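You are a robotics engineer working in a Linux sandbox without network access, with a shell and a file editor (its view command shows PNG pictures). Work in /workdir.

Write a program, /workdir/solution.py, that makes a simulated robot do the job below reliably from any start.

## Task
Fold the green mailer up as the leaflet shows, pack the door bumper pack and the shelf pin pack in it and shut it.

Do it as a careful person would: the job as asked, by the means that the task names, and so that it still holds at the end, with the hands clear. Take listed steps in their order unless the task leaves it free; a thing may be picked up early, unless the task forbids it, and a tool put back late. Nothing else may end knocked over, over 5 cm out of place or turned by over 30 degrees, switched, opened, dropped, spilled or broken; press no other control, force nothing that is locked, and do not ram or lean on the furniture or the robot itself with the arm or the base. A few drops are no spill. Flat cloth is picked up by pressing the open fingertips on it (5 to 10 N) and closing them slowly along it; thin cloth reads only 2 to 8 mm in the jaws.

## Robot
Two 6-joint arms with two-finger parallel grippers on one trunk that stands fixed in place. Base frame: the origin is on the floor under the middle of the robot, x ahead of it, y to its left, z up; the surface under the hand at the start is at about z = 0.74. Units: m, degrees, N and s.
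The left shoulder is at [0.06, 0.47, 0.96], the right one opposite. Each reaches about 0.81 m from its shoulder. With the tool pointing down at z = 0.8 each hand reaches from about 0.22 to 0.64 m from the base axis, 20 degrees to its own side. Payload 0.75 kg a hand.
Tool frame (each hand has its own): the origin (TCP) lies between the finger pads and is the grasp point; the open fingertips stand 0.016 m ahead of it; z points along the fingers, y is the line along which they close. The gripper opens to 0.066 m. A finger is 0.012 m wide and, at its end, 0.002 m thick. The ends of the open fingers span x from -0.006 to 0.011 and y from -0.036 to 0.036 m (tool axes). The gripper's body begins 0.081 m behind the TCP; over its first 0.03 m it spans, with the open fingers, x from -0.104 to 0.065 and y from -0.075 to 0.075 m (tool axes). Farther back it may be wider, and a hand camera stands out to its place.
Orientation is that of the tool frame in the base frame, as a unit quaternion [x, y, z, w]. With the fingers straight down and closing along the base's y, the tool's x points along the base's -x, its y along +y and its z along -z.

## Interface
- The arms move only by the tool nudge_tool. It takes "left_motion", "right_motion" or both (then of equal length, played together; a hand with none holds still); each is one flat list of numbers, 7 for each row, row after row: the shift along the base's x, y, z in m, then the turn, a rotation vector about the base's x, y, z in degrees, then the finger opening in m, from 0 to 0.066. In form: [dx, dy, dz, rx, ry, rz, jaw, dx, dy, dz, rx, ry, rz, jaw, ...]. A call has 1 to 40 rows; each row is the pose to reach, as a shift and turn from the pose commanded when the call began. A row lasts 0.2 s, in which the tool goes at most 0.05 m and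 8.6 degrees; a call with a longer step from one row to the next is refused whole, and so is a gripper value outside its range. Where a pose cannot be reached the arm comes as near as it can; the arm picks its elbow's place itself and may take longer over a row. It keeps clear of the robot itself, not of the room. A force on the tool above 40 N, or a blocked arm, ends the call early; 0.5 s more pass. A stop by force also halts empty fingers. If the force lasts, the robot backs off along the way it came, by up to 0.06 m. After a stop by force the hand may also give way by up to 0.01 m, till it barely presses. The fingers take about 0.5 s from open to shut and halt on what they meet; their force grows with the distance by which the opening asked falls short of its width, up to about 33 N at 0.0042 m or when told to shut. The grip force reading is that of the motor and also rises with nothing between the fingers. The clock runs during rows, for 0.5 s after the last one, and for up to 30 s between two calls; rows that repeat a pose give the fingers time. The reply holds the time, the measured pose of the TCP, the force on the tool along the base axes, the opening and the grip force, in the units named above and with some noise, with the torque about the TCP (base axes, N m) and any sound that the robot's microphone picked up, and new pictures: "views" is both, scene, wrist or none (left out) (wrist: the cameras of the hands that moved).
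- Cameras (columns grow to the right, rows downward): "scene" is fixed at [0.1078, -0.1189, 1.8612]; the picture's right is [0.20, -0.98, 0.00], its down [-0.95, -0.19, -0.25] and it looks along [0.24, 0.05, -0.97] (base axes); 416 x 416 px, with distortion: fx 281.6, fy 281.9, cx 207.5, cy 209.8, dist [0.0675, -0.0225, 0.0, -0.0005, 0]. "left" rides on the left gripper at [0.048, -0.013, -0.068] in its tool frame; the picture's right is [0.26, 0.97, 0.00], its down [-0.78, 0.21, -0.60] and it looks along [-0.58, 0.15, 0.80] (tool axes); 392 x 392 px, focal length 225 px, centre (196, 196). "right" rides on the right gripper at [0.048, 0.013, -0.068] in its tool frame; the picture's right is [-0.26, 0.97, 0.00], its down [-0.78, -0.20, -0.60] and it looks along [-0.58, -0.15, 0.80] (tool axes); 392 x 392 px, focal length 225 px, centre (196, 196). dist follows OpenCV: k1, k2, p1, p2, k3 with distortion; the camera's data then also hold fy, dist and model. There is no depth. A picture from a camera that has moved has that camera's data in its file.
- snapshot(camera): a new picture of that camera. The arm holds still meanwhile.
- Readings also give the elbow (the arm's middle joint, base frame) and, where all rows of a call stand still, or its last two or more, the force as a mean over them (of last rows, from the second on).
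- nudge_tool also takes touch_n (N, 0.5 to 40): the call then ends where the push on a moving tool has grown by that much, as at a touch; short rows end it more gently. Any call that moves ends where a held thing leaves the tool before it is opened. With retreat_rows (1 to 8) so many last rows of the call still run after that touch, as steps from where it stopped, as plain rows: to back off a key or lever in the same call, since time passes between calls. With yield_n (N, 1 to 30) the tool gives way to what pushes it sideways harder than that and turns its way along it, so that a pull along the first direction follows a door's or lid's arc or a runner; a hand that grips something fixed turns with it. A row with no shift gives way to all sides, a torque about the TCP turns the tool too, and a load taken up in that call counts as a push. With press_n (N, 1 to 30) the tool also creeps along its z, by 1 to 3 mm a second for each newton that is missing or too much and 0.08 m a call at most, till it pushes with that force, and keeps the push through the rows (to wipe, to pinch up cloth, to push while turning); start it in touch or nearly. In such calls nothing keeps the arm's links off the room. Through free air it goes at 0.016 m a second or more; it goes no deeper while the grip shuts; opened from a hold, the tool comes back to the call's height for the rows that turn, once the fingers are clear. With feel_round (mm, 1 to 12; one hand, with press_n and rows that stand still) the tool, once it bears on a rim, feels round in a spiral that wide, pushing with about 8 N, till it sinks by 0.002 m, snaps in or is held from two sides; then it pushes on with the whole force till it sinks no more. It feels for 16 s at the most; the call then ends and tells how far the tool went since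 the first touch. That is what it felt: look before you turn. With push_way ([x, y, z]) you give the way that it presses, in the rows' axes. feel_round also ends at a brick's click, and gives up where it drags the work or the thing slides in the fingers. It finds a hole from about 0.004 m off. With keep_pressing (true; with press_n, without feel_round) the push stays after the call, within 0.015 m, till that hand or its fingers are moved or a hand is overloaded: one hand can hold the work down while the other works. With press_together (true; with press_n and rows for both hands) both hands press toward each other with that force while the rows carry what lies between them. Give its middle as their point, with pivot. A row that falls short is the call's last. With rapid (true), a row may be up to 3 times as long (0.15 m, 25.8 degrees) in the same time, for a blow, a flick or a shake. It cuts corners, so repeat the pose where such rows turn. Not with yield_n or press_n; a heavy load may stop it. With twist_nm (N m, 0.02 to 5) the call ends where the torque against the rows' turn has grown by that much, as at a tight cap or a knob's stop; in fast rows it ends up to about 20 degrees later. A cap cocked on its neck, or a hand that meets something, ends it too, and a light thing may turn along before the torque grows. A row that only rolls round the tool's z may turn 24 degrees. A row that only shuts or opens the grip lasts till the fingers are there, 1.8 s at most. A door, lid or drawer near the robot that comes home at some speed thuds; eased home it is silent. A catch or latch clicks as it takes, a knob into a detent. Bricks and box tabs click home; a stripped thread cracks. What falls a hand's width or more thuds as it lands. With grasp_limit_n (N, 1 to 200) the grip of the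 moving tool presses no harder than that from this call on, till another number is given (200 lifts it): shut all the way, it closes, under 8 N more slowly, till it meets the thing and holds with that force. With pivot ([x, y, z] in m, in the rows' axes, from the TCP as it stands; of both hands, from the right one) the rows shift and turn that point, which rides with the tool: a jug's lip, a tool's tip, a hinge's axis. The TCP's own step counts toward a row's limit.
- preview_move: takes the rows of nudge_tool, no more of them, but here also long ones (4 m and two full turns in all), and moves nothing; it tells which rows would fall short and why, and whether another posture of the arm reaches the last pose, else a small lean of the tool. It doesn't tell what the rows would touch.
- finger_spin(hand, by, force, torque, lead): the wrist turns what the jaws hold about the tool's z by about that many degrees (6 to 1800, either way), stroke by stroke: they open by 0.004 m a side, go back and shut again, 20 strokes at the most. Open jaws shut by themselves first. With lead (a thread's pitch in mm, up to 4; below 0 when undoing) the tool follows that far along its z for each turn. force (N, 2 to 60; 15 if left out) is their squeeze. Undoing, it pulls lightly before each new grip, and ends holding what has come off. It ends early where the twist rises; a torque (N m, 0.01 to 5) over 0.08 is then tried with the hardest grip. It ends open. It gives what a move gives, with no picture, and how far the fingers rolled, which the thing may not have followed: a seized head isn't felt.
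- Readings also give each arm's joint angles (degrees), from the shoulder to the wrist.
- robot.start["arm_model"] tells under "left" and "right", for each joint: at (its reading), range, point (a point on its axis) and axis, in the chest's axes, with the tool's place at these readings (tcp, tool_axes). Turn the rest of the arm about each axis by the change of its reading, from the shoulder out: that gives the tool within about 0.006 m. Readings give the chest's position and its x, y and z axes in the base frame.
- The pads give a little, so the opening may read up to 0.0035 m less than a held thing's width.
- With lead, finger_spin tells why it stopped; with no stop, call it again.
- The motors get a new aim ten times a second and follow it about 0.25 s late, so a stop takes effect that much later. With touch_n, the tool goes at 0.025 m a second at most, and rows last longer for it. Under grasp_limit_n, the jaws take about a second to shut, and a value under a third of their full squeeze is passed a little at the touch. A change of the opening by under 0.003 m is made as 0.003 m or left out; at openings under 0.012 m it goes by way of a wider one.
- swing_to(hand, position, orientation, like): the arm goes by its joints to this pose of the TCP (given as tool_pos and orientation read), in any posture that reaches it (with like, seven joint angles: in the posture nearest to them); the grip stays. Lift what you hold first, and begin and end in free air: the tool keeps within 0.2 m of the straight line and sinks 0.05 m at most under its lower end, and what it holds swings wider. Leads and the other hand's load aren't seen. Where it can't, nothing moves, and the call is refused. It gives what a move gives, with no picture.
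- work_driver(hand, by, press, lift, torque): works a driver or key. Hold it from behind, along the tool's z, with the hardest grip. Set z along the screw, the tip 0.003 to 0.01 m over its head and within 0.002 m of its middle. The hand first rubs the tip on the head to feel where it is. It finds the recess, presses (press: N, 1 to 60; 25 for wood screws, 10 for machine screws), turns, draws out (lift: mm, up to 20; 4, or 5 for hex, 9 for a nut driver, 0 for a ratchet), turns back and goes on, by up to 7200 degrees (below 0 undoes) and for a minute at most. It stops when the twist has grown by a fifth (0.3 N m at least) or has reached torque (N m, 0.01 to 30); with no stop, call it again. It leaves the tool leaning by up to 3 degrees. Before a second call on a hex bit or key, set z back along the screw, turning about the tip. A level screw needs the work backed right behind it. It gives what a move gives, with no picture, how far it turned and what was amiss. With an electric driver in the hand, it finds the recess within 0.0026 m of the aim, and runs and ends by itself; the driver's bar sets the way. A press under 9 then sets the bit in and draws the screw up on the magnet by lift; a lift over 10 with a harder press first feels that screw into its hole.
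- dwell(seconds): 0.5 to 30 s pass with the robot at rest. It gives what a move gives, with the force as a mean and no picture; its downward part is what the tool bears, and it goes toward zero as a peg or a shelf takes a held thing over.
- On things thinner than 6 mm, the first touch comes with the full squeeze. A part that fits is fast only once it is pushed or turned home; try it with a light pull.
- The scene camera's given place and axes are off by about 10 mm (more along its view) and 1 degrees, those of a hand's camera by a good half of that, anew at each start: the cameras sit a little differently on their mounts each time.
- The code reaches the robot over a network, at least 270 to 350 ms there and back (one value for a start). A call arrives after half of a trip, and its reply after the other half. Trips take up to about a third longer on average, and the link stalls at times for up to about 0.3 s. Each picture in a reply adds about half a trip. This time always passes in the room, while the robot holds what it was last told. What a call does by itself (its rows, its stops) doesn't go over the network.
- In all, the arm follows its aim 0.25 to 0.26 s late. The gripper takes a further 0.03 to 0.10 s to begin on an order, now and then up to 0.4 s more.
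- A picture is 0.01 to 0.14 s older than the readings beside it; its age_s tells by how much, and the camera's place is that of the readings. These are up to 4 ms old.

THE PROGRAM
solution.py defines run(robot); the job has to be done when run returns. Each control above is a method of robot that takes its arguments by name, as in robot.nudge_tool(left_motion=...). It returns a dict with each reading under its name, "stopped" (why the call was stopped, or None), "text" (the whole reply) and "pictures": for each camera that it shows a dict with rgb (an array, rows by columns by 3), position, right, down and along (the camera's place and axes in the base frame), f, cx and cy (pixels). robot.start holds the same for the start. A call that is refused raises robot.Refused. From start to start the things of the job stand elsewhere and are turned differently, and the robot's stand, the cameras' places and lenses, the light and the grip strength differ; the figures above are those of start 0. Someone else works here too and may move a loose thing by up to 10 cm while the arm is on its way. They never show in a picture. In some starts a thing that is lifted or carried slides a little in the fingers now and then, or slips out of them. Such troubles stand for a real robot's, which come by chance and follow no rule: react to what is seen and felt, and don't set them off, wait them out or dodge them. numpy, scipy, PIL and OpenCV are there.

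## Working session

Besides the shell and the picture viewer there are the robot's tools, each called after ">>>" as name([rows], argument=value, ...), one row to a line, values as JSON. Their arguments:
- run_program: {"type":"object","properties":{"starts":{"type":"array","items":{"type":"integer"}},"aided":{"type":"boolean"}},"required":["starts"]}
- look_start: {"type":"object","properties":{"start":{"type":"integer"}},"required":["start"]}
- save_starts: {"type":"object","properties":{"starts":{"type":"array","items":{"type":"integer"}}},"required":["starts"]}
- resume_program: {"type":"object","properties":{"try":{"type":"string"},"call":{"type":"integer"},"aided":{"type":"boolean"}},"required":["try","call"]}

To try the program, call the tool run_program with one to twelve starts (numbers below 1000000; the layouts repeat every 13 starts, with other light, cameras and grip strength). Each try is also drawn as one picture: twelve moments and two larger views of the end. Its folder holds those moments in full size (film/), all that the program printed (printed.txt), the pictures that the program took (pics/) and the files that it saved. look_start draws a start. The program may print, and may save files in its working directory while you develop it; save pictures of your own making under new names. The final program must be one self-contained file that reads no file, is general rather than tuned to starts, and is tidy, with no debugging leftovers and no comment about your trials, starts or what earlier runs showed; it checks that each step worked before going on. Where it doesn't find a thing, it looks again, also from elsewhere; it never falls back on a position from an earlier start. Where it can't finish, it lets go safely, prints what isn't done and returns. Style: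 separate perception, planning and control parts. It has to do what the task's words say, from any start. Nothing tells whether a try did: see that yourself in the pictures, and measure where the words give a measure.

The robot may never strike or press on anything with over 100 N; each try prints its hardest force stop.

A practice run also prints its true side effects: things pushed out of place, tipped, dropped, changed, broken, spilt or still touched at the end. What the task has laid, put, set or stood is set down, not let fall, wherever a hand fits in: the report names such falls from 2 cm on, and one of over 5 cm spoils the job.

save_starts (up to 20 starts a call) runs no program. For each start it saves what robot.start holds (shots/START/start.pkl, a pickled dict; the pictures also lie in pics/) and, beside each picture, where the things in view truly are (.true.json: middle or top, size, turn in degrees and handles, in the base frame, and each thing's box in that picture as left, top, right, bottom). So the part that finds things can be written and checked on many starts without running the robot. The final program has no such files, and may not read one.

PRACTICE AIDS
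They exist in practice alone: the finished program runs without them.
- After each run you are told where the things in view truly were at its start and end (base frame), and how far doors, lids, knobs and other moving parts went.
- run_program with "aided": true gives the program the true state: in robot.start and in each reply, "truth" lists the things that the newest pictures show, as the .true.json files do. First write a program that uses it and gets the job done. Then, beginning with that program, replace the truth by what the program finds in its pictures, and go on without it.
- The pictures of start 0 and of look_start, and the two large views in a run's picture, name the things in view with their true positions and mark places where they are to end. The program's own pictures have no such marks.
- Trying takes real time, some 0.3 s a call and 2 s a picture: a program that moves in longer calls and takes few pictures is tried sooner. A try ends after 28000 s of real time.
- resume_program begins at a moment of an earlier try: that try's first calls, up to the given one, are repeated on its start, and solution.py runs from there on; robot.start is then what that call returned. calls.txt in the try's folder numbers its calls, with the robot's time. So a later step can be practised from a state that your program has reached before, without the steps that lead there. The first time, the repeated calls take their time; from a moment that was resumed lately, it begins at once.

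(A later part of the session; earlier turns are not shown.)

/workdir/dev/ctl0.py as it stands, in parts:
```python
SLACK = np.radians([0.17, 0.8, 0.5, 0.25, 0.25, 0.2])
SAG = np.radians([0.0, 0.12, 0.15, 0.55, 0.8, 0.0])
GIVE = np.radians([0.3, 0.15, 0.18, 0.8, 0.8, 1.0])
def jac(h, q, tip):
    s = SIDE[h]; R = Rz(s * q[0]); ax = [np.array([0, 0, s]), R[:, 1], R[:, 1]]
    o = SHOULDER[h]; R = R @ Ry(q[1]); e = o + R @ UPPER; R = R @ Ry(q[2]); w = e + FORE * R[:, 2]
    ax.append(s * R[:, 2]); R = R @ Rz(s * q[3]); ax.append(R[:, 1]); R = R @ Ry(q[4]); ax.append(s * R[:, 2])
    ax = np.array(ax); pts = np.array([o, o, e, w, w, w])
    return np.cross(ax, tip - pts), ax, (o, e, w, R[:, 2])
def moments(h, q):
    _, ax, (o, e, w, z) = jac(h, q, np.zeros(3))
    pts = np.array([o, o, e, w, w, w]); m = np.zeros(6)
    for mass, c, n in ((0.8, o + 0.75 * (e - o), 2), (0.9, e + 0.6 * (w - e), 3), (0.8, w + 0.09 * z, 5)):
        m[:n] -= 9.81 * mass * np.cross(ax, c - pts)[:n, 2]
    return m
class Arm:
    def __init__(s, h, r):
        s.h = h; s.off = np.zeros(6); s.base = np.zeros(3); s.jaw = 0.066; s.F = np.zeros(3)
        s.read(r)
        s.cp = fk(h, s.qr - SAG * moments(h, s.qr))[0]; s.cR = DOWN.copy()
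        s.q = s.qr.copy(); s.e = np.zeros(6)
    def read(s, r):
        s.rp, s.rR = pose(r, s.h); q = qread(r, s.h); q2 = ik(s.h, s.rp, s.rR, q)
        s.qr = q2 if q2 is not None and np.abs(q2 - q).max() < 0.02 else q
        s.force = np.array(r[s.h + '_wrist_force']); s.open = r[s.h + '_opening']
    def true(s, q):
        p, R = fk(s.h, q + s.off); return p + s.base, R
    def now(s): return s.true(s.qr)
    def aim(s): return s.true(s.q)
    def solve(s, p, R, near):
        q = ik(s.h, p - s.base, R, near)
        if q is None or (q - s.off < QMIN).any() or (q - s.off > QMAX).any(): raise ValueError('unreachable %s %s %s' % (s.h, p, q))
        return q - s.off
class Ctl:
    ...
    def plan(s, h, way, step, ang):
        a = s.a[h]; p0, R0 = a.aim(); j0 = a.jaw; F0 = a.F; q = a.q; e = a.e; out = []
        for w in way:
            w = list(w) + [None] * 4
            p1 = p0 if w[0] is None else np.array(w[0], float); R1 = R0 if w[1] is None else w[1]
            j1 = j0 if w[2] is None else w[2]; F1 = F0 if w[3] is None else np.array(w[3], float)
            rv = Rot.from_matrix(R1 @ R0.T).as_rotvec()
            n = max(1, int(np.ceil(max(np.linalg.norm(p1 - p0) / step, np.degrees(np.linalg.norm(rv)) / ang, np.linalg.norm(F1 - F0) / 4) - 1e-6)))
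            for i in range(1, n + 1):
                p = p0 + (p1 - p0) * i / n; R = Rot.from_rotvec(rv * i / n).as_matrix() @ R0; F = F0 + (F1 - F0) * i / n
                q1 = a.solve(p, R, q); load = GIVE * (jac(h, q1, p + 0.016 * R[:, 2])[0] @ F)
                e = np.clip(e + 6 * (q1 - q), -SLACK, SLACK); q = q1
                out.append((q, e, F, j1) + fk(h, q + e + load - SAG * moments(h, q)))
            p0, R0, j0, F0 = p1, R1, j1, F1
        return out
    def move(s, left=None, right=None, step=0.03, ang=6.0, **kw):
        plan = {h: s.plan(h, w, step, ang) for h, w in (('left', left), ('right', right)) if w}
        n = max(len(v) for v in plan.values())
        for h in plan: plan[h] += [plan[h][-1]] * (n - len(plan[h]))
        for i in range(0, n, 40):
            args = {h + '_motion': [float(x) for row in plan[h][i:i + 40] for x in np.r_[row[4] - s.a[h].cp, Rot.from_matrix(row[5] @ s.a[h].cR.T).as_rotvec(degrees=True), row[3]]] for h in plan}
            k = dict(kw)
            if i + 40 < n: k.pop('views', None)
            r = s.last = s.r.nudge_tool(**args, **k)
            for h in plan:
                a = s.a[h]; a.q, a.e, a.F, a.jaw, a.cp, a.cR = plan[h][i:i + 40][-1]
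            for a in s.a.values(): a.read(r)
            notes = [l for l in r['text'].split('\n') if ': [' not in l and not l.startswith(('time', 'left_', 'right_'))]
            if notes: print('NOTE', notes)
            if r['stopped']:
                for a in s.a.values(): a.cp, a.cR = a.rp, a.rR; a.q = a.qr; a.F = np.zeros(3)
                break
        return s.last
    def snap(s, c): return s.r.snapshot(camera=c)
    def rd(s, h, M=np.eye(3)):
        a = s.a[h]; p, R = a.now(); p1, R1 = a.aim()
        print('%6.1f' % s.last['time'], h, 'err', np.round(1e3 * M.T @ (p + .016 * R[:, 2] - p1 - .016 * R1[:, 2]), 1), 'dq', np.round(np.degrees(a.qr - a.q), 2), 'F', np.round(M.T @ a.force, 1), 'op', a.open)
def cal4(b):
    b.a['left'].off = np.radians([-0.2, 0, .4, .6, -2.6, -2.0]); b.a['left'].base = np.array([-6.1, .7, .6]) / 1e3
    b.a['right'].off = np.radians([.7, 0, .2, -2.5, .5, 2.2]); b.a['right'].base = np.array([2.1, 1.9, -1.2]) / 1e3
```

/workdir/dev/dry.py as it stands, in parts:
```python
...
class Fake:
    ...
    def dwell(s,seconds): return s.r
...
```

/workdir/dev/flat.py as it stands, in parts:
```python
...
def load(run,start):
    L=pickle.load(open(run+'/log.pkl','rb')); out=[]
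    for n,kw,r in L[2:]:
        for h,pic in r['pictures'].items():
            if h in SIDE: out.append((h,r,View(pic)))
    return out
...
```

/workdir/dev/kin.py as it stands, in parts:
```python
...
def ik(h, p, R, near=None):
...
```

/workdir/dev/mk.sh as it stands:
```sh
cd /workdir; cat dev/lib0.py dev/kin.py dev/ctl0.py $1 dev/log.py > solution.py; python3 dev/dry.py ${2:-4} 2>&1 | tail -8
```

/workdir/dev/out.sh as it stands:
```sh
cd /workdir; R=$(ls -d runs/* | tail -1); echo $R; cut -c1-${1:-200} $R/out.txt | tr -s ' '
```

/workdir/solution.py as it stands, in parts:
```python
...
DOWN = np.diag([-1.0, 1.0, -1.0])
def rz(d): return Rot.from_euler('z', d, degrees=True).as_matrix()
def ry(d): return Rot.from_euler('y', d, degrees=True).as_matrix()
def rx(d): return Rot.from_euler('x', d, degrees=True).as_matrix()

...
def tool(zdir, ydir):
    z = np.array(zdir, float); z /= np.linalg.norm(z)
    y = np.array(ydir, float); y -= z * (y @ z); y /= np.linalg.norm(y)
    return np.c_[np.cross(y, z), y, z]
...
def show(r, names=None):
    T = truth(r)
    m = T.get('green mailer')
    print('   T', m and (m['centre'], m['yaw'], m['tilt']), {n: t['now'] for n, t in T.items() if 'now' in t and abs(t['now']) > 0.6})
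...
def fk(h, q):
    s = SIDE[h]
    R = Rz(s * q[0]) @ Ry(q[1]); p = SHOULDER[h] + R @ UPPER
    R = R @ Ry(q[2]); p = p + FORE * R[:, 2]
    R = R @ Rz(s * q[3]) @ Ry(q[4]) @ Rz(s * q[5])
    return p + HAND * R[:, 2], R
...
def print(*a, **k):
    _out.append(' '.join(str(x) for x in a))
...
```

View /workdir/v/o.png

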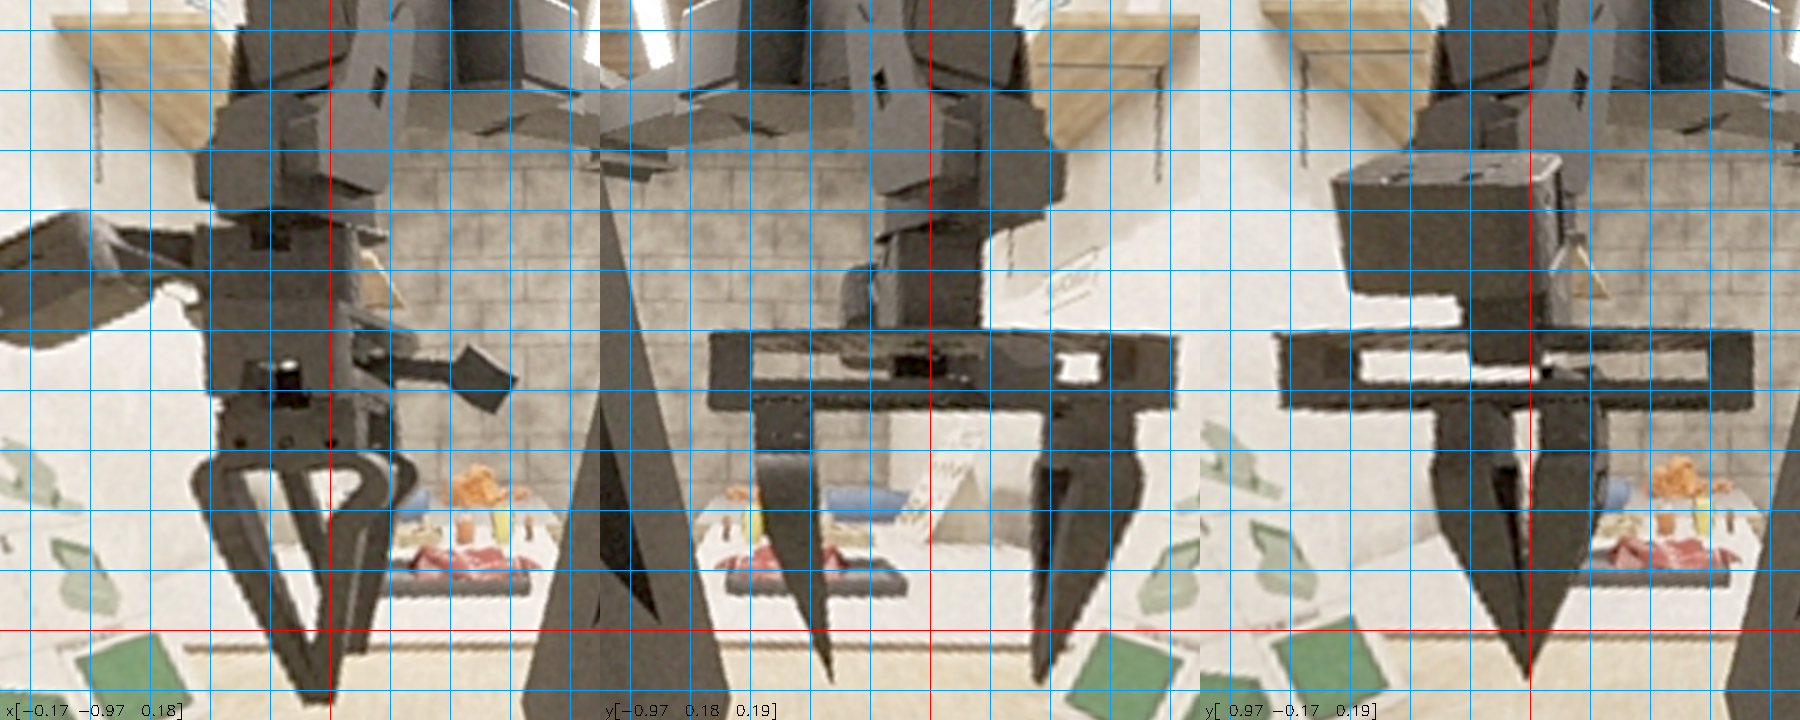

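```bash
cd /workdir
python3 - <<'EOF'
s=open('dev/ctl0.py').read()
i=s.index('def moments');j=s.index('class Arm')
s=s[:i]+'''def moments(h, q):
    _, ax, (o, e, w, z) = jac(h, q, np.zeros(3)); x = fk(h, q)[1][:, 0]
    a, b, c, d = (-np.cross(ax, v)[:, 2] for v in (e - o, w - e, z, x))
    return np.array([0, 3.9 * a[1] + 1.0 * b[1] + 0.42 * c[1], 1.7 * b[2] + 0.03 * c[2], 0.48 * c[3], 0.53 * c[4], -0.28 * d[5]])
'''+s[j:]
s=s.replace("SAG = np.radians([0.0, 0.12, 0.15, 0.55, 0.8, 0.0])","SAG = np.radians(1.0)")
s=s.replace("s.q = s.qr.copy(); s.e = np.zeros(6)","s.q = s.qr.copy(); s.e = np.zeros(6); s.bias = np.zeros(6); s.load = np.zeros(6); s.cp[2] -= 0.0018")
s=s.replace("q = a.q; e = a.e; out = []","q = a.q; e = a.e; out = []; l0 = a.load")
s=s.replace("e = np.clip(e + 6 * (q1 - q), -SLACK, SLACK); q = q1","e = np.clip(e + 6 * (q1 - q + load - l0), -SLACK, SLACK); q = q1; l0 = load")
s=s.replace("fk(h, q + e + load - SAG * moments(h, q)))","fk(h, q + e + load + a.bias - SAG * moments(h, q)) + (load,))")
s=s.replace("a.cp, a.cR = plan[h][i:i + 40][-1]","a.cp, a.cR, a.load = plan[h][i:i + 40][-1]")
s=s.replace("a.F = np.zeros(3)\n                break","a.F = np.zeros(3); a.load = np.zeros(6)\n                break")
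s=s.replace("'left_', 'right_'))","'left_', 'right_', 'stops so'))")
s=s.replace("    def snap(s, c)","""    def trim(s, h):
        a = s.a[h]; err = a.q - a.qr
        a.bias += err * np.clip(np.abs(a.e) / SLACK, 0.3, 1); a.q = a.qr.copy()
    def snap(s, c)""")
open('dev/ctl0.py','w').write(s)
EOF
cat > dev/e7.py <<'EOF'
def run(robot):
    b = Ctl(robot); cal4(b)
    M = rz(-94.4); c = np.array([0.33375, 0.03793, 0.74])
    W = lambda u, v, w: c + M @ np.array([u, v, w]) / 1000
    U, V, Z = M.T
    b.move(left=[([0.33, 0.3, 0.95], None)], right=[([0.36, -0.15, 0.90], None)])
    def probe(h, way):
        a = b.a[h]
        fl = [float(x) for p, R in way for x in np.r_[p - a.cp, Rot.from_matrix(R @ a.cR.T).as_rotvec(degrees=True), 0.066]]
        return robot.preview_move(**{h + '_motion': fl})['text']
    if hasattr(robot, 'log'):
      for name, R in (('down', DOWN), ('rz90', rz(90) @ DOWN), ('rz180', rz(179) @ DOWN), ('rz90 rx30', rx(30) @ rz(90) @ DOWN), ('leanfront20', ry(-20) @ rz(90) @ DOWN)):
        for z in (0.757, 0.80):
            print(name, z, probe('right', [(np.array([0.36, -0.1, z]), rz(60) @ DOWN)] + [(np.array([x, -0.1, z]), R) for x in np.arange(0.36, 0.169, -0.01)])[:330])
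    RL = tool(-Z + 0.45 * U + 0.2 * V, -V)
    tipL = W(-30, 50, 3 + 2.5) - RL[:, 2] * 0.016
    b.move(left=[(tipL + 0.1 * Z, RL, 0.0), (tipL + 0.02 * Z, RL)])
    b.move(left=[(tipL, RL), (tipL, RL, None, (0, 0, -15))], step=0.006); b.rd('left', M)
    for name, hinge, L, vv in (('ear', 99.9, 60.4, 93), ('side', 103.2, 130.8, 0)):
        def at(phi, rad, lean, low=1.0):
            d = U * np.cos(phi) + Z * np.sin(phi); n = -U * np.sin(phi) + Z * np.cos(phi)
            R = tool(-Z * np.cos(lean) - U * np.sin(lean), -U)
            return W(hinge, vv, 1.5) + d * rad / 1e3 - Z * low / 1e3 - R @ [0, 0, 0.016], R, d
        lean = np.radians(19)
        p, R, d = at(0, L + 8, lean)
        b.move(right=[(p + 0.08 * Z, R, 0.0), (p + 0.012 * Z, R)]); b.move(right=[(p + 0.005 * Z, R)] * 2, step=0.003); b.rd('right', M); b.trim('right')
        b.move(right=[(p + 0.0005 * Z, R)], step=0.002); b.rd('right', M)
        p, R, d = at(0, L + 2, lean)
        b.move(right=[(p, R)], step=0.002); b.rd('right', M)
        b.move(right=[(p, R, None, -6 * d)] * 2, step=0.002); b.rd('right', M)
        da = 10 if name == 'ear' else 4
        for a0 in (0, da, 2 * da):
            way = []
            for a in np.radians(np.linspace(a0, a0 + da, 5)[1:]):
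                p, R, d = at(a, L + 2, lean); way.append((p, R, None, -6 * d))
            b.move(right=way, views='wrist'); b.rd('right', M); show(b.last)
        p, R, d = at(np.radians(3 * da), L + 15, lean)
        b.move(right=[(p, R, None, (0, 0, 0))], step=0.004, views='wrist'); b.rd('right', M); show(b.last)
        if name == 'side': break
        lean = np.radians(40)
        for top in (50, 90, 120, 150):
            b.move(right=[at(0, L + 15, lean, -3)[:2]], step=0.01)
            way = []
            for a in np.radians(np.arange(0, top + 1, 6)):
                p, R, d = at(a, 48, lean, 0); way.append((p + 0.003 * (U * np.sin(a) - Z * np.cos(a)) + Z * max(0, 0.006 - a * 0.03), R))
            b.move(right=way, step=0.007, views='wrist'); print('top', top); b.rd('right', M); show(b.last)
            b.move(right=way[::-2] + [at(0, L + 15, lean, -3)[:2]], step=0.02, views='wrist'); show(b.last)
        robot.dwell(seconds=20); show(b.snap('right'))
        b.move(right=[(b.a['right'].aim()[0] + 0.06 * Z, None)])
EOF
sh dev/mk.sh dev/e7.py
```

```text
dry ok 34 calls 79 s
```

>>> run_program(starts=[4], aided=true)

```text
start 4: the program ran to its end; ended at 104 s after 46 calls; force stops 0; side effects: spares is still touched; picture: runs/011_start4/film.png
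truly, at the start (base frame, m): green mailer middle [0.334, 0.038, 0.741], turned -94.0 degrees; door bumper pack middle [0.454, -0.21, 0.749], turned 110.0 degrees; green mailer inside top [0.338, 0.038, 0.743], turned -94.0 degrees; shelf pin pack middle [0.48, 0.357, 0.749], turned -172.0 degrees; green mailer right outer wall middle [0.323, -0.097, 0.741], turned to 0.0 degrees (shut 90.0, open 0.0); green mailer right wall top middle [0.321, -0.131, 0.741], turned to 0.0 degrees (shut 90.0, open 0.0); green mailer right back ear middle [0.418, -0.098, 0.741], turned to 0.0 degrees (shut 90.0, open 0.0); green mailer right inner wall middle [0.318, -0.166, 0.741], turned to 0.0 degrees (shut 90.0, open 0.0); green mailer right front ear middle [0.23, -0.083, 0.741], turned to -0.0 degrees (shut 90.0, open 0.0); green mailer back wall middle [0.429, 0.031, 0.741], turned to -0.0 degrees (shut 90.0, open 0.0); green mailer front wall middle [0.239, 0.045, 0.741], turned to 0.0 degrees (shut 90.0, open 0.0); green mailer left wall top middle [0.347, 0.207, 0.741], turned to 0.0 degrees (shut 90.0, open 0.0); green mailer right lid wing middle [0.515, -0.092, 0.741], turned to 0.0 degrees (shut 90.0, open 0.0); green mailer left inner wall middle [0.349, 0.241, 0.741], turned to 0.0 degrees (shut 90.0, open 0.0); green mailer left outer wall middle [0.344, 0.173, 0.741], turned to 0.0 degrees (shut 90.0, open 0.0); green mailer lid middle [0.523, 0.023, 0.741], turned to -0.0 degrees (shut 90.0, open 0.0)
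truly, at the end (base frame, m): green mailer middle [0.333, 0.038, 0.741], turned -94.0 degrees; door bumper pack middle [0.454, -0.21, 0.749], turned 110.0 degrees; green mailer inside top [0.337, 0.038, 0.743], turned -94.0 degrees; shelf pin pack middle [0.48, 0.357, 0.749], turned -172.0 degrees; green mailer right inner wall middle [0.318, -0.165, 0.742], turned to -0.0 degrees (shut 90.0, open 0.0); green mailer back wall middle [0.428, 0.031, 0.741], turned to 0.0 degrees (shut 90.0, open 0.0); green mailer right wall top middle [0.32, -0.131, 0.742], turned to -0.0 degrees (shut 90.0, open 0.0); green mailer left back ear middle [0.437, 0.16, 0.741], turned to 0.0 degrees (shut 90.0, open 0.0); green mailer left outer wall middle [0.343, 0.173, 0.741], turned to 0.0 degrees (shut 90.0, open 0.0); green mailer right outer wall middle [0.323, -0.096, 0.742], turned to 0.0 degrees (shut 90.0, open 0.0); green mailer left wall top middle [0.346, 0.208, 0.742], turned to -0.0 degrees (shut 90.0, open 0.0); green mailer front wall middle [0.238, 0.046, 0.742], turned to -0.0 degrees (shut 90.0, open 0.0); green mailer lid middle [0.522, 0.024, 0.741], turned to -0.0 degrees (shut 90.0, open 0.0); green mailer right back ear middle [0.417, -0.097, 0.741], turned to 0.0 degrees (shut 90.0, open 0.0); green mailer right front ear middle [0.229, -0.083, 0.742], turned to -0.0 degrees (shut 90.0, open 0.0); green mailer left front ear middle [0.249, 0.174, 0.741], turned to 0.0 degrees (shut 90.0, open 0.0)
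truly, parts that move: green mailer right outer wall turns from 90 (shut) to 0 (open) degrees: 0 at the start, 0 to 0 on the way, 0 at the end; green mailer right wall top turns from 90 (shut) to 0 (open) degrees: 0 at the start, 0 to 0 on the way, -0 at the end; green mailer right back ear turns from 90 (shut) to 0 (open) degrees: 0 at the start, 0 to 0 on the way, 0 at the end; green mailer right inner wall turns from 90 (shut) to 0 (open) degrees: 0 at the start, 0 to 0 on the way, -0 at the end; green mailer right front ear turns from 90 (shut) to 0 (open) degrees: -0 at the start, -0 to -0 on the way, -0 at the end; green mailer back wall turns from 90 (shut) to 0 (open) degrees: -0 at the start, -0 to -0 on the way, 0 at the end; green mailer front wall turns from 90 (shut) to 0 (open) degrees: 0 at the start, 0 to 0 on the way, -0 at the end; green mailer left wall top turns from 90 (shut) to 0 (open) degrees: 0 at the start, 0 to 0 on the way, -0 at the end
   T ([0.333, 0.038, 0.741], -94.0, 0) {}
```

```bash
sh /workdir/dev/out.sh 260
```

```text
runs/011_start4
down 0.757 right hand would fall short: row 15, 16, 17, 18, 19, 20, 21 (row 15: the arm would meet the robot's body; short by 0.01 m and 0.0 degrees; no clear posture reaches the last pose from here)
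down 0.8 right hand would fall short: row 19, 20, 21 (row 19: the arm would meet the robot's body; short by 0.009 m and 0.0 degrees; no clear posture reaches the last pose from here)
rz90 0.757 right hand would fall short: row 13, 14, 15, 16, 17, 18, 19, 20, 21 (row 13: the arm would meet the robot's body; short by 0.004 m and 0.0 degrees; no clear posture reaches the last pose from here)
rz90 0.8 right hand would fall short: row 15, 16, 17, 18, 19, 20, 21 (row 15: the arm would meet the robot's body; short by 0.005 m and 0.0 degrees; no clear posture reaches the last pose from here)
rz180 0.757 right hand would fall short: row 18, 19, 20, 21 (row 18: the arm would meet the robot's body; short by 0.006 m and 0.0 degrees; no clear posture reaches the last pose from here)
rz180 0.8 right hand would fall short: row 19, 20, 21 (row 19: the arm would meet the robot's body; short by 0.008 m and 0.0 degrees; no clear posture reaches the last pose from here)
rz90 rx30 0.757 right hand would fall short: row 13, 14, 15, 16, 17, 18, 19, 20, 21 (row 13: the arm would meet the robot's body; short by 0.004 m and 0.0 degrees; no clear posture reaches the last pose from here)
rz90 rx30 0.8 right hand would fall short: row 15, 16, 17, 18, 19, 20, 21 (row 15: the arm would meet the robot's body; short by 0.008 m and 0.0 degrees; no clear posture reaches the last pose from here)
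leanfront20 0.757 right hand would fall short: row 11, 12, 13, 14, 15, 16, 17, 18, 19, 20, 21 (row 11: the arm would meet the robot's body; short by 0.012 m and 0.0 degrees; no clear posture reaches the last pose from here)
leanfront20 0.8 right hand would fall short: row 13, 14, 15, 16, 17, 18, 19, 20, 21 (row 13: the arm would meet the robot's body; short by 0.005 m and 0.0 degrees; no clear posture reaches the last pose from here)
 11.7 left err [-1.9 -3.8 -2.1] dq [ 0.12 -0.04 0.32 -0.62 0.46 0.19] F [2.5 3.6 9.4] op 0.0
 15.6 right err [ 3.6 -1.5 -1.5] dq [-0.28 -0.16 0.74 0.47 -0.21 -0.95] F [ 1.1 -2.9 1.9] op 0.0
 17.0 right err [-3.7 -0.5 1.2] dq [ 0.49 -0.1 -0.05 -0.15 -0.55 0.47] F [ 2.1 -3. 1.6] op 0.0
 18.6 right err [-3. 0.6 1.6] dq [ 0.33 0.04 -0.54 -0.65 0.15 0.99] F [ 4.6 -4.2 5. ] op 0.0
 20.1 right err [-11. -2. 3.4] dq [ 1.02 0.03 -0.64 0.81 -0.54 0.53] F [ 0.2 -0.8 -0.2] op 0.0
 21.7 right err [-9.3 -1.2 2.8] dq [ 0.96 0.06 -0.64 0.06 -0.51 0.76] F [ 0.4 -0.1 -3.5] op 0.0
 T ([0.334, 0.038, 0.741], -94.0, 0) {}
 23.5 right err [-8.1 -0.9 3.1] dq [ 0.88 -0.16 -0.24 0.11 -0.93 0.6 ] F [-1.5 0.6 -2.4] op 0.0
 T ([0.333, 0.038, 0.741], -94.0, 0) {}
 25.3 right err [-6.9 -1. 0.6] dq [ 0.76 0.15 -0.26 0.13 -0.94 0.36] F [-0.1 -0.2 -2.2] op 0.0
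 T ([0.333, 0.038, 0.741], -94.0, 0) {}
 27.1 right err [-0.9 0.1 0.2] dq [ 0.1 -0.04 0.08 0.1 -0.31 -0.55] F [-3.1 2.8 -2.3] op 0.0
 T ([0.333, 0.038, 0.741], -94.0, 0) {}
top 50
 32.1 right err [-2.6 -1.8 1.8] dq [ 0.24 -0.09 -0.07 0.34 0.3 -0.32] F [-0.1 -0. -3. ] op 0.0
 T ([0.333, 0.038, 0.741], -94.0, 0) {}
 T ([0.333, 0.038, 0.741], -94.0, 0) {}
top 90
 40.3 right err [-2.5 -1. 2.2] dq [ 0.19 -0.14 0.02 0.77 0.04 -0.53] F [ 2. -3.3 1.7] op 0.0
 T ([0.333, 0.038, 0.741], -94.0, 0) {}
 T ([0.333, 0.038, 0.741], -94.0, 0) {}
top 120
 50.1 right err [-2.7 -0.8 1.9] dq [ 0.36 -0.17 -0.01 0.3 -0.4 -0.21] F [ 2.2 -2.1 2.1] op 0.0
 T ([0.333, 0.038, 0.741], -94.0, 0) {}
 T ([0.333, 0.038, 0.741], -94.0, 0) {}
top 150
 61.5 right err [-3.1 -1.1 2.5] dq [ 0.24 -0.16 0.15 1.46 -0.22 -1.36] F [ 2.9 -1.8 1.5] op 0.0
 T ([0.333, 0.038, 0.741], -94.0, 0) {}
 T ([0.333, 0.038, 0.741], -94.0, 0) {}
 T ([0.333, 0.038, 0.741], -94.0, 0) {}
 92.1 right err [ 1.2 -4. -2.3] dq [ 0.14 0.19 0.48 1.08 -0.06 -1.14] F [ 0.9 -1.9 1.1] op 0.0
 93.5 right err [-3.4 3.2 1.8] dq [ 0.11 -0.01 -0.53 -0.06 -0.16 0.49] F [ 2. -1.5 1.4] op 0.0
 95.3 right err [-3. 2.9 3. ] dq [ 0.19 -0.33 -0.28 -0.26 -0.35 0.51] F [ 1.2 -1.8 1.7] op 0.0
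 96.7 right err [-6.9 3.8 5.1] dq [ 0.36 -0.39 -0.68 0.5 -0.16 0.52] F [ 1. -0. 0.9] op 0.0
 98.4 right err [-8.2 2.2 5.1] dq [ 0.68 -0.35 -0.77 0.15 -0.08 0.64] F [-1. -0.5 -1.7] op 0.0
 T ([0.333, 0.038, 0.741], -94.0, 0) {}
 100.1 right err [-8. 3.5 5.5] dq [ 0.57 -0.3 -0.99 -0.33 0.04 1.04] F [ 0.5 -0.4 -3.1] op 0.0
 T ([0.333, 0.038, 0.741], -94.0, 0) {}
 101.9 right err [-7.6 3.3 5.6] dq [ 0.59 -0.36 -0.91 -0.52 -0.05 1.36] F [ 0.6 -0.9 -2.4] op 0.0
 T ([0.333, 0.038, 0.741], -94.0, 0) {}
 103.7 right err [-2.8 2.3 3.3] dq [ 0.02 -0.34 -0.24 0.44 -0.08 -0.28] F [-3.2 2.1 -2.1] op 0.0
 T ([0.333, 0.038, 0.741], -94.0, 0) {}
```

```bash
cd /workdir
cat > /tmp/t.py <<'EOF'
exec(open('dev/lib0.py').read()); exec(open('dev/kin.py').read()); exec(open('dev/ctl0.py').read())
np.set_printoptions(suppress=True,linewidth=170,precision=2)
h='right'
L=pickle.load(open('runs/011_start4/log.pkl','rb'))
a=Arm(h,L[0][2]); p,R=a.cp,a.cR; qp=a.qr; qcp=qp
for n,kw,r in L[1:]:
    if n!='nudge_tool' or h+'_motion' not in kw: continue
    m=np.array(kw[h+'_motion']).reshape(-1,7)
    rows=[(p+x[:3],Rot.from_rotvec(x[3:6],degrees=True).as_matrix()@R) for x in m]; p,R=rows[-1]
    a.read(r); q=a.qr; qc=ik(h,p,R,q)+SAG*moments(h,q)
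    if r['time']<33 or r['time']>90: print(r['time'],len(m),'dcmd',np.degrees(qc-qcp),'dq',np.degrees(q-qp),'E',np.degrees(qc-q),'q4 %.0f'%np.degrees(q[4]))
    qp=q;qcp=qc
EOF
python3 /tmp/t.py | tr -s ' '
```

```text
1.5 4 dcmd [ -7.25 -7.67 28.14 -0.64 -21.32 -6.24] dq [ -7.17 -7.11 27.68 -0.33 -21.21 -6.47] E [-0.08 -0.56 0.46 -0.31 -0.1 0.23] q4 68
14.0 7 dcmd [-11.07 15.66 8.06 28.83 -33.67 -28.75] dq [-11.23 13.82 8.68 28.59 -33.78 -29.17] E [ 0.08 1.27 -0.15 -0.07 0. 0.64] q4 34
15.6 4 dcmd [ 0. 0.94 -0.19 0.58 -0.83 -0.7 ] dq [-0.03 1.25 0.07 0.72 -0.78 -0.81] E [ 0.11 0.96 -0.41 -0.22 -0.04 0.75] q4 33
17.0 3 dcmd [ 0.62 0.78 -1.37 -0.58 -0.29 0.89] dq [ 0.77 0.68 -0.83 -0.24 -0.86 0.95] E [-0.05 1.06 -0.95 -0.56 0.52 0.69] q4 32
18.6 4 dcmd [ 0.59 0.58 -1.09 -0.46 0.77 1.07] dq [ 0.43 0.72 -1.58 -0.96 0.98 1.6 ] E [ 0.11 0.92 -0.46 -0.07 0.32 0.16] q4 33
20.1 3 dcmd [ 0.59 -0.91 -0.3 1.02 -0.82 0.03] dq [ 0.69 -0.01 -0.11 1.46 -0.69 -0.46] E [ 0.02 0.03 -0.66 -0.51 0.19 0.64] q4 33
21.7 4 dcmd [ 0.08 -2.1 -0.05 -1.48 1.81 1.23] dq [ 0.03 -1.34 -0.11 -1.7 1.33 1.46] E [ 0.07 -0.73 -0.6 -0.29 0.66 0.41] q4 34
23.5 4 dcmd [ 0.25 -1.03 -0.46 -1.06 1.43 1.47] dq [ 0.19 -1.33 -0.13 -0.97 0.99 1.31] E [ 0.12 -0.43 -0.93 -0.38 1.1 0.57] q4 35
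25.3 4 dcmd [ 0.4 -0.72 -0.86 -1.09 1.49 1.64] dq [ 0.32 -0.5 -0.95 -1. 1.46 1.41] E [ 0.2 -0.65 -0.85 -0.46 1.13 0.8 ] q4 36
27.1 4 dcmd [-1.94 -2. 3.1 -0.07 0.47 -1.72] dq [-1.75 -2.07 2.34 0.28 0.83 -2.21] E [ 0.01 -0.59 -0.08 -0.82 0.77 1.3 ] q4 37
28.8 4 dcmd [ -8.68 6.14 11.74 55.44 -4.57 -60.22] dq [ -8.43 4.84 11.33 55.43 -4.22 -60.45] E [-0.23 0.71 0.33 -0.81 0.42 1.54] q4 33
32.1 12 dcmd [ 5.13 -3.65 -6.34 -8.75 -0.69 14.85] dq [ 4.69 -2.39 -5.08 -8.5 -0.43 14.92] E [ 0.21 -0.55 -0.93 -1.06 0.16 1.48] q4 32
90.5 7 dcmd [ 9.86 -4.57 16.95 -25.55 -14.79 26.79] dq [ 9.8 -6.05 17.25 -25.29 -14.85 25.68] E [ 0.36 0.78 -0.38 -2.22 0.33 3.28] q4 21
92.1 4 dcmd [ 0. 1.28 -0.21 2.15 -0.94 -2.31] dq [ 0.06 1.29 0.09 1.23 -0.63 -0.92] E [ 0.31 0.77 -0.67 -1.3 0.02 1.89] q4 20
93.5 3 dcmd [-0.48 0.66 -1.15 0.39 -0.51 -0.43] dq [-0.03 0.64 -1.05 0.33 -0.67 0.06] E [-0.14 0.79 -0.78 -1.24 0.19 1.4 ] q4 19
95.3 4 dcmd [ 1.13 0.49 -0.91 -1.32 0.3 2.02] dq [ 0.88 0.18 -0.67 -1.02 -0.15 1.63] E [ 0.11 1.11 -1.02 -1.53 0.64 1.78] q4 19
96.7 3 dcmd [ 0.42 -0.93 -0.34 0.85 -0.08 0.03] dq [ 0.17 -0.07 -0.39 0.77 0.19 0.01] E [ 0.37 0.24 -0.97 -1.45 0.37 1.8 ] q4 20
98.4 4 dcmd [ 0.04 -2.44 0.24 -3.4 1.48 3.15] dq [ 0.36 -1.63 -0.08 -3.26 1.31 3.27] E [ 0.05 -0.57 -0.65 -1.59 0.55 1.68] q4 21
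100.1 4 dcmd [ 0.12 -1.55 -0.32 -2.69 1.26 3.02] dq [ 0.01 -1.53 -0.36 -3.18 1.42 3.43] E [ 0.16 -0.59 -0.62 -1.1 0.39 1.28] q4 22
101.9 4 dcmd [ 0.2 -1.45 -0.28 -2.48 1.33 2.89] dq [ 0.23 -1.54 -0.22 -2.66 1.28 3.21] E [ 0.13 -0.5 -0.67 -0.92 0.44 0.95] q4 24
103.7 4 dcmd [-2.44 -1.43 3.17 0.95 0.34 -2.85] dq [-2.25 -1.44 2.56 1.76 0.16 -4.07] E [-0.06 -0.49 -0.07 -1.74 0.61 2.17] q4 24
```

```bash
cd /workdir; ls; ls dev runs
```

```text
dev
pics
runs
shots
solution.py
start0
v
dev:
ctl0.py
dry.py
e1.py
e2.py
e3.py
e4.py
e5.py
e6.py
e7.py
flat.py
kin.py
lib0.py
log.py
mk.sh
mont.py
ortho.py
out.sh
plot.py
servo.py
truepose.pkl

runs:
002_start1
003_start3
004_start4
005_start4
006_start4
007_start4
008_start17
008_start4
009_start4
010_start4
011_start4
```

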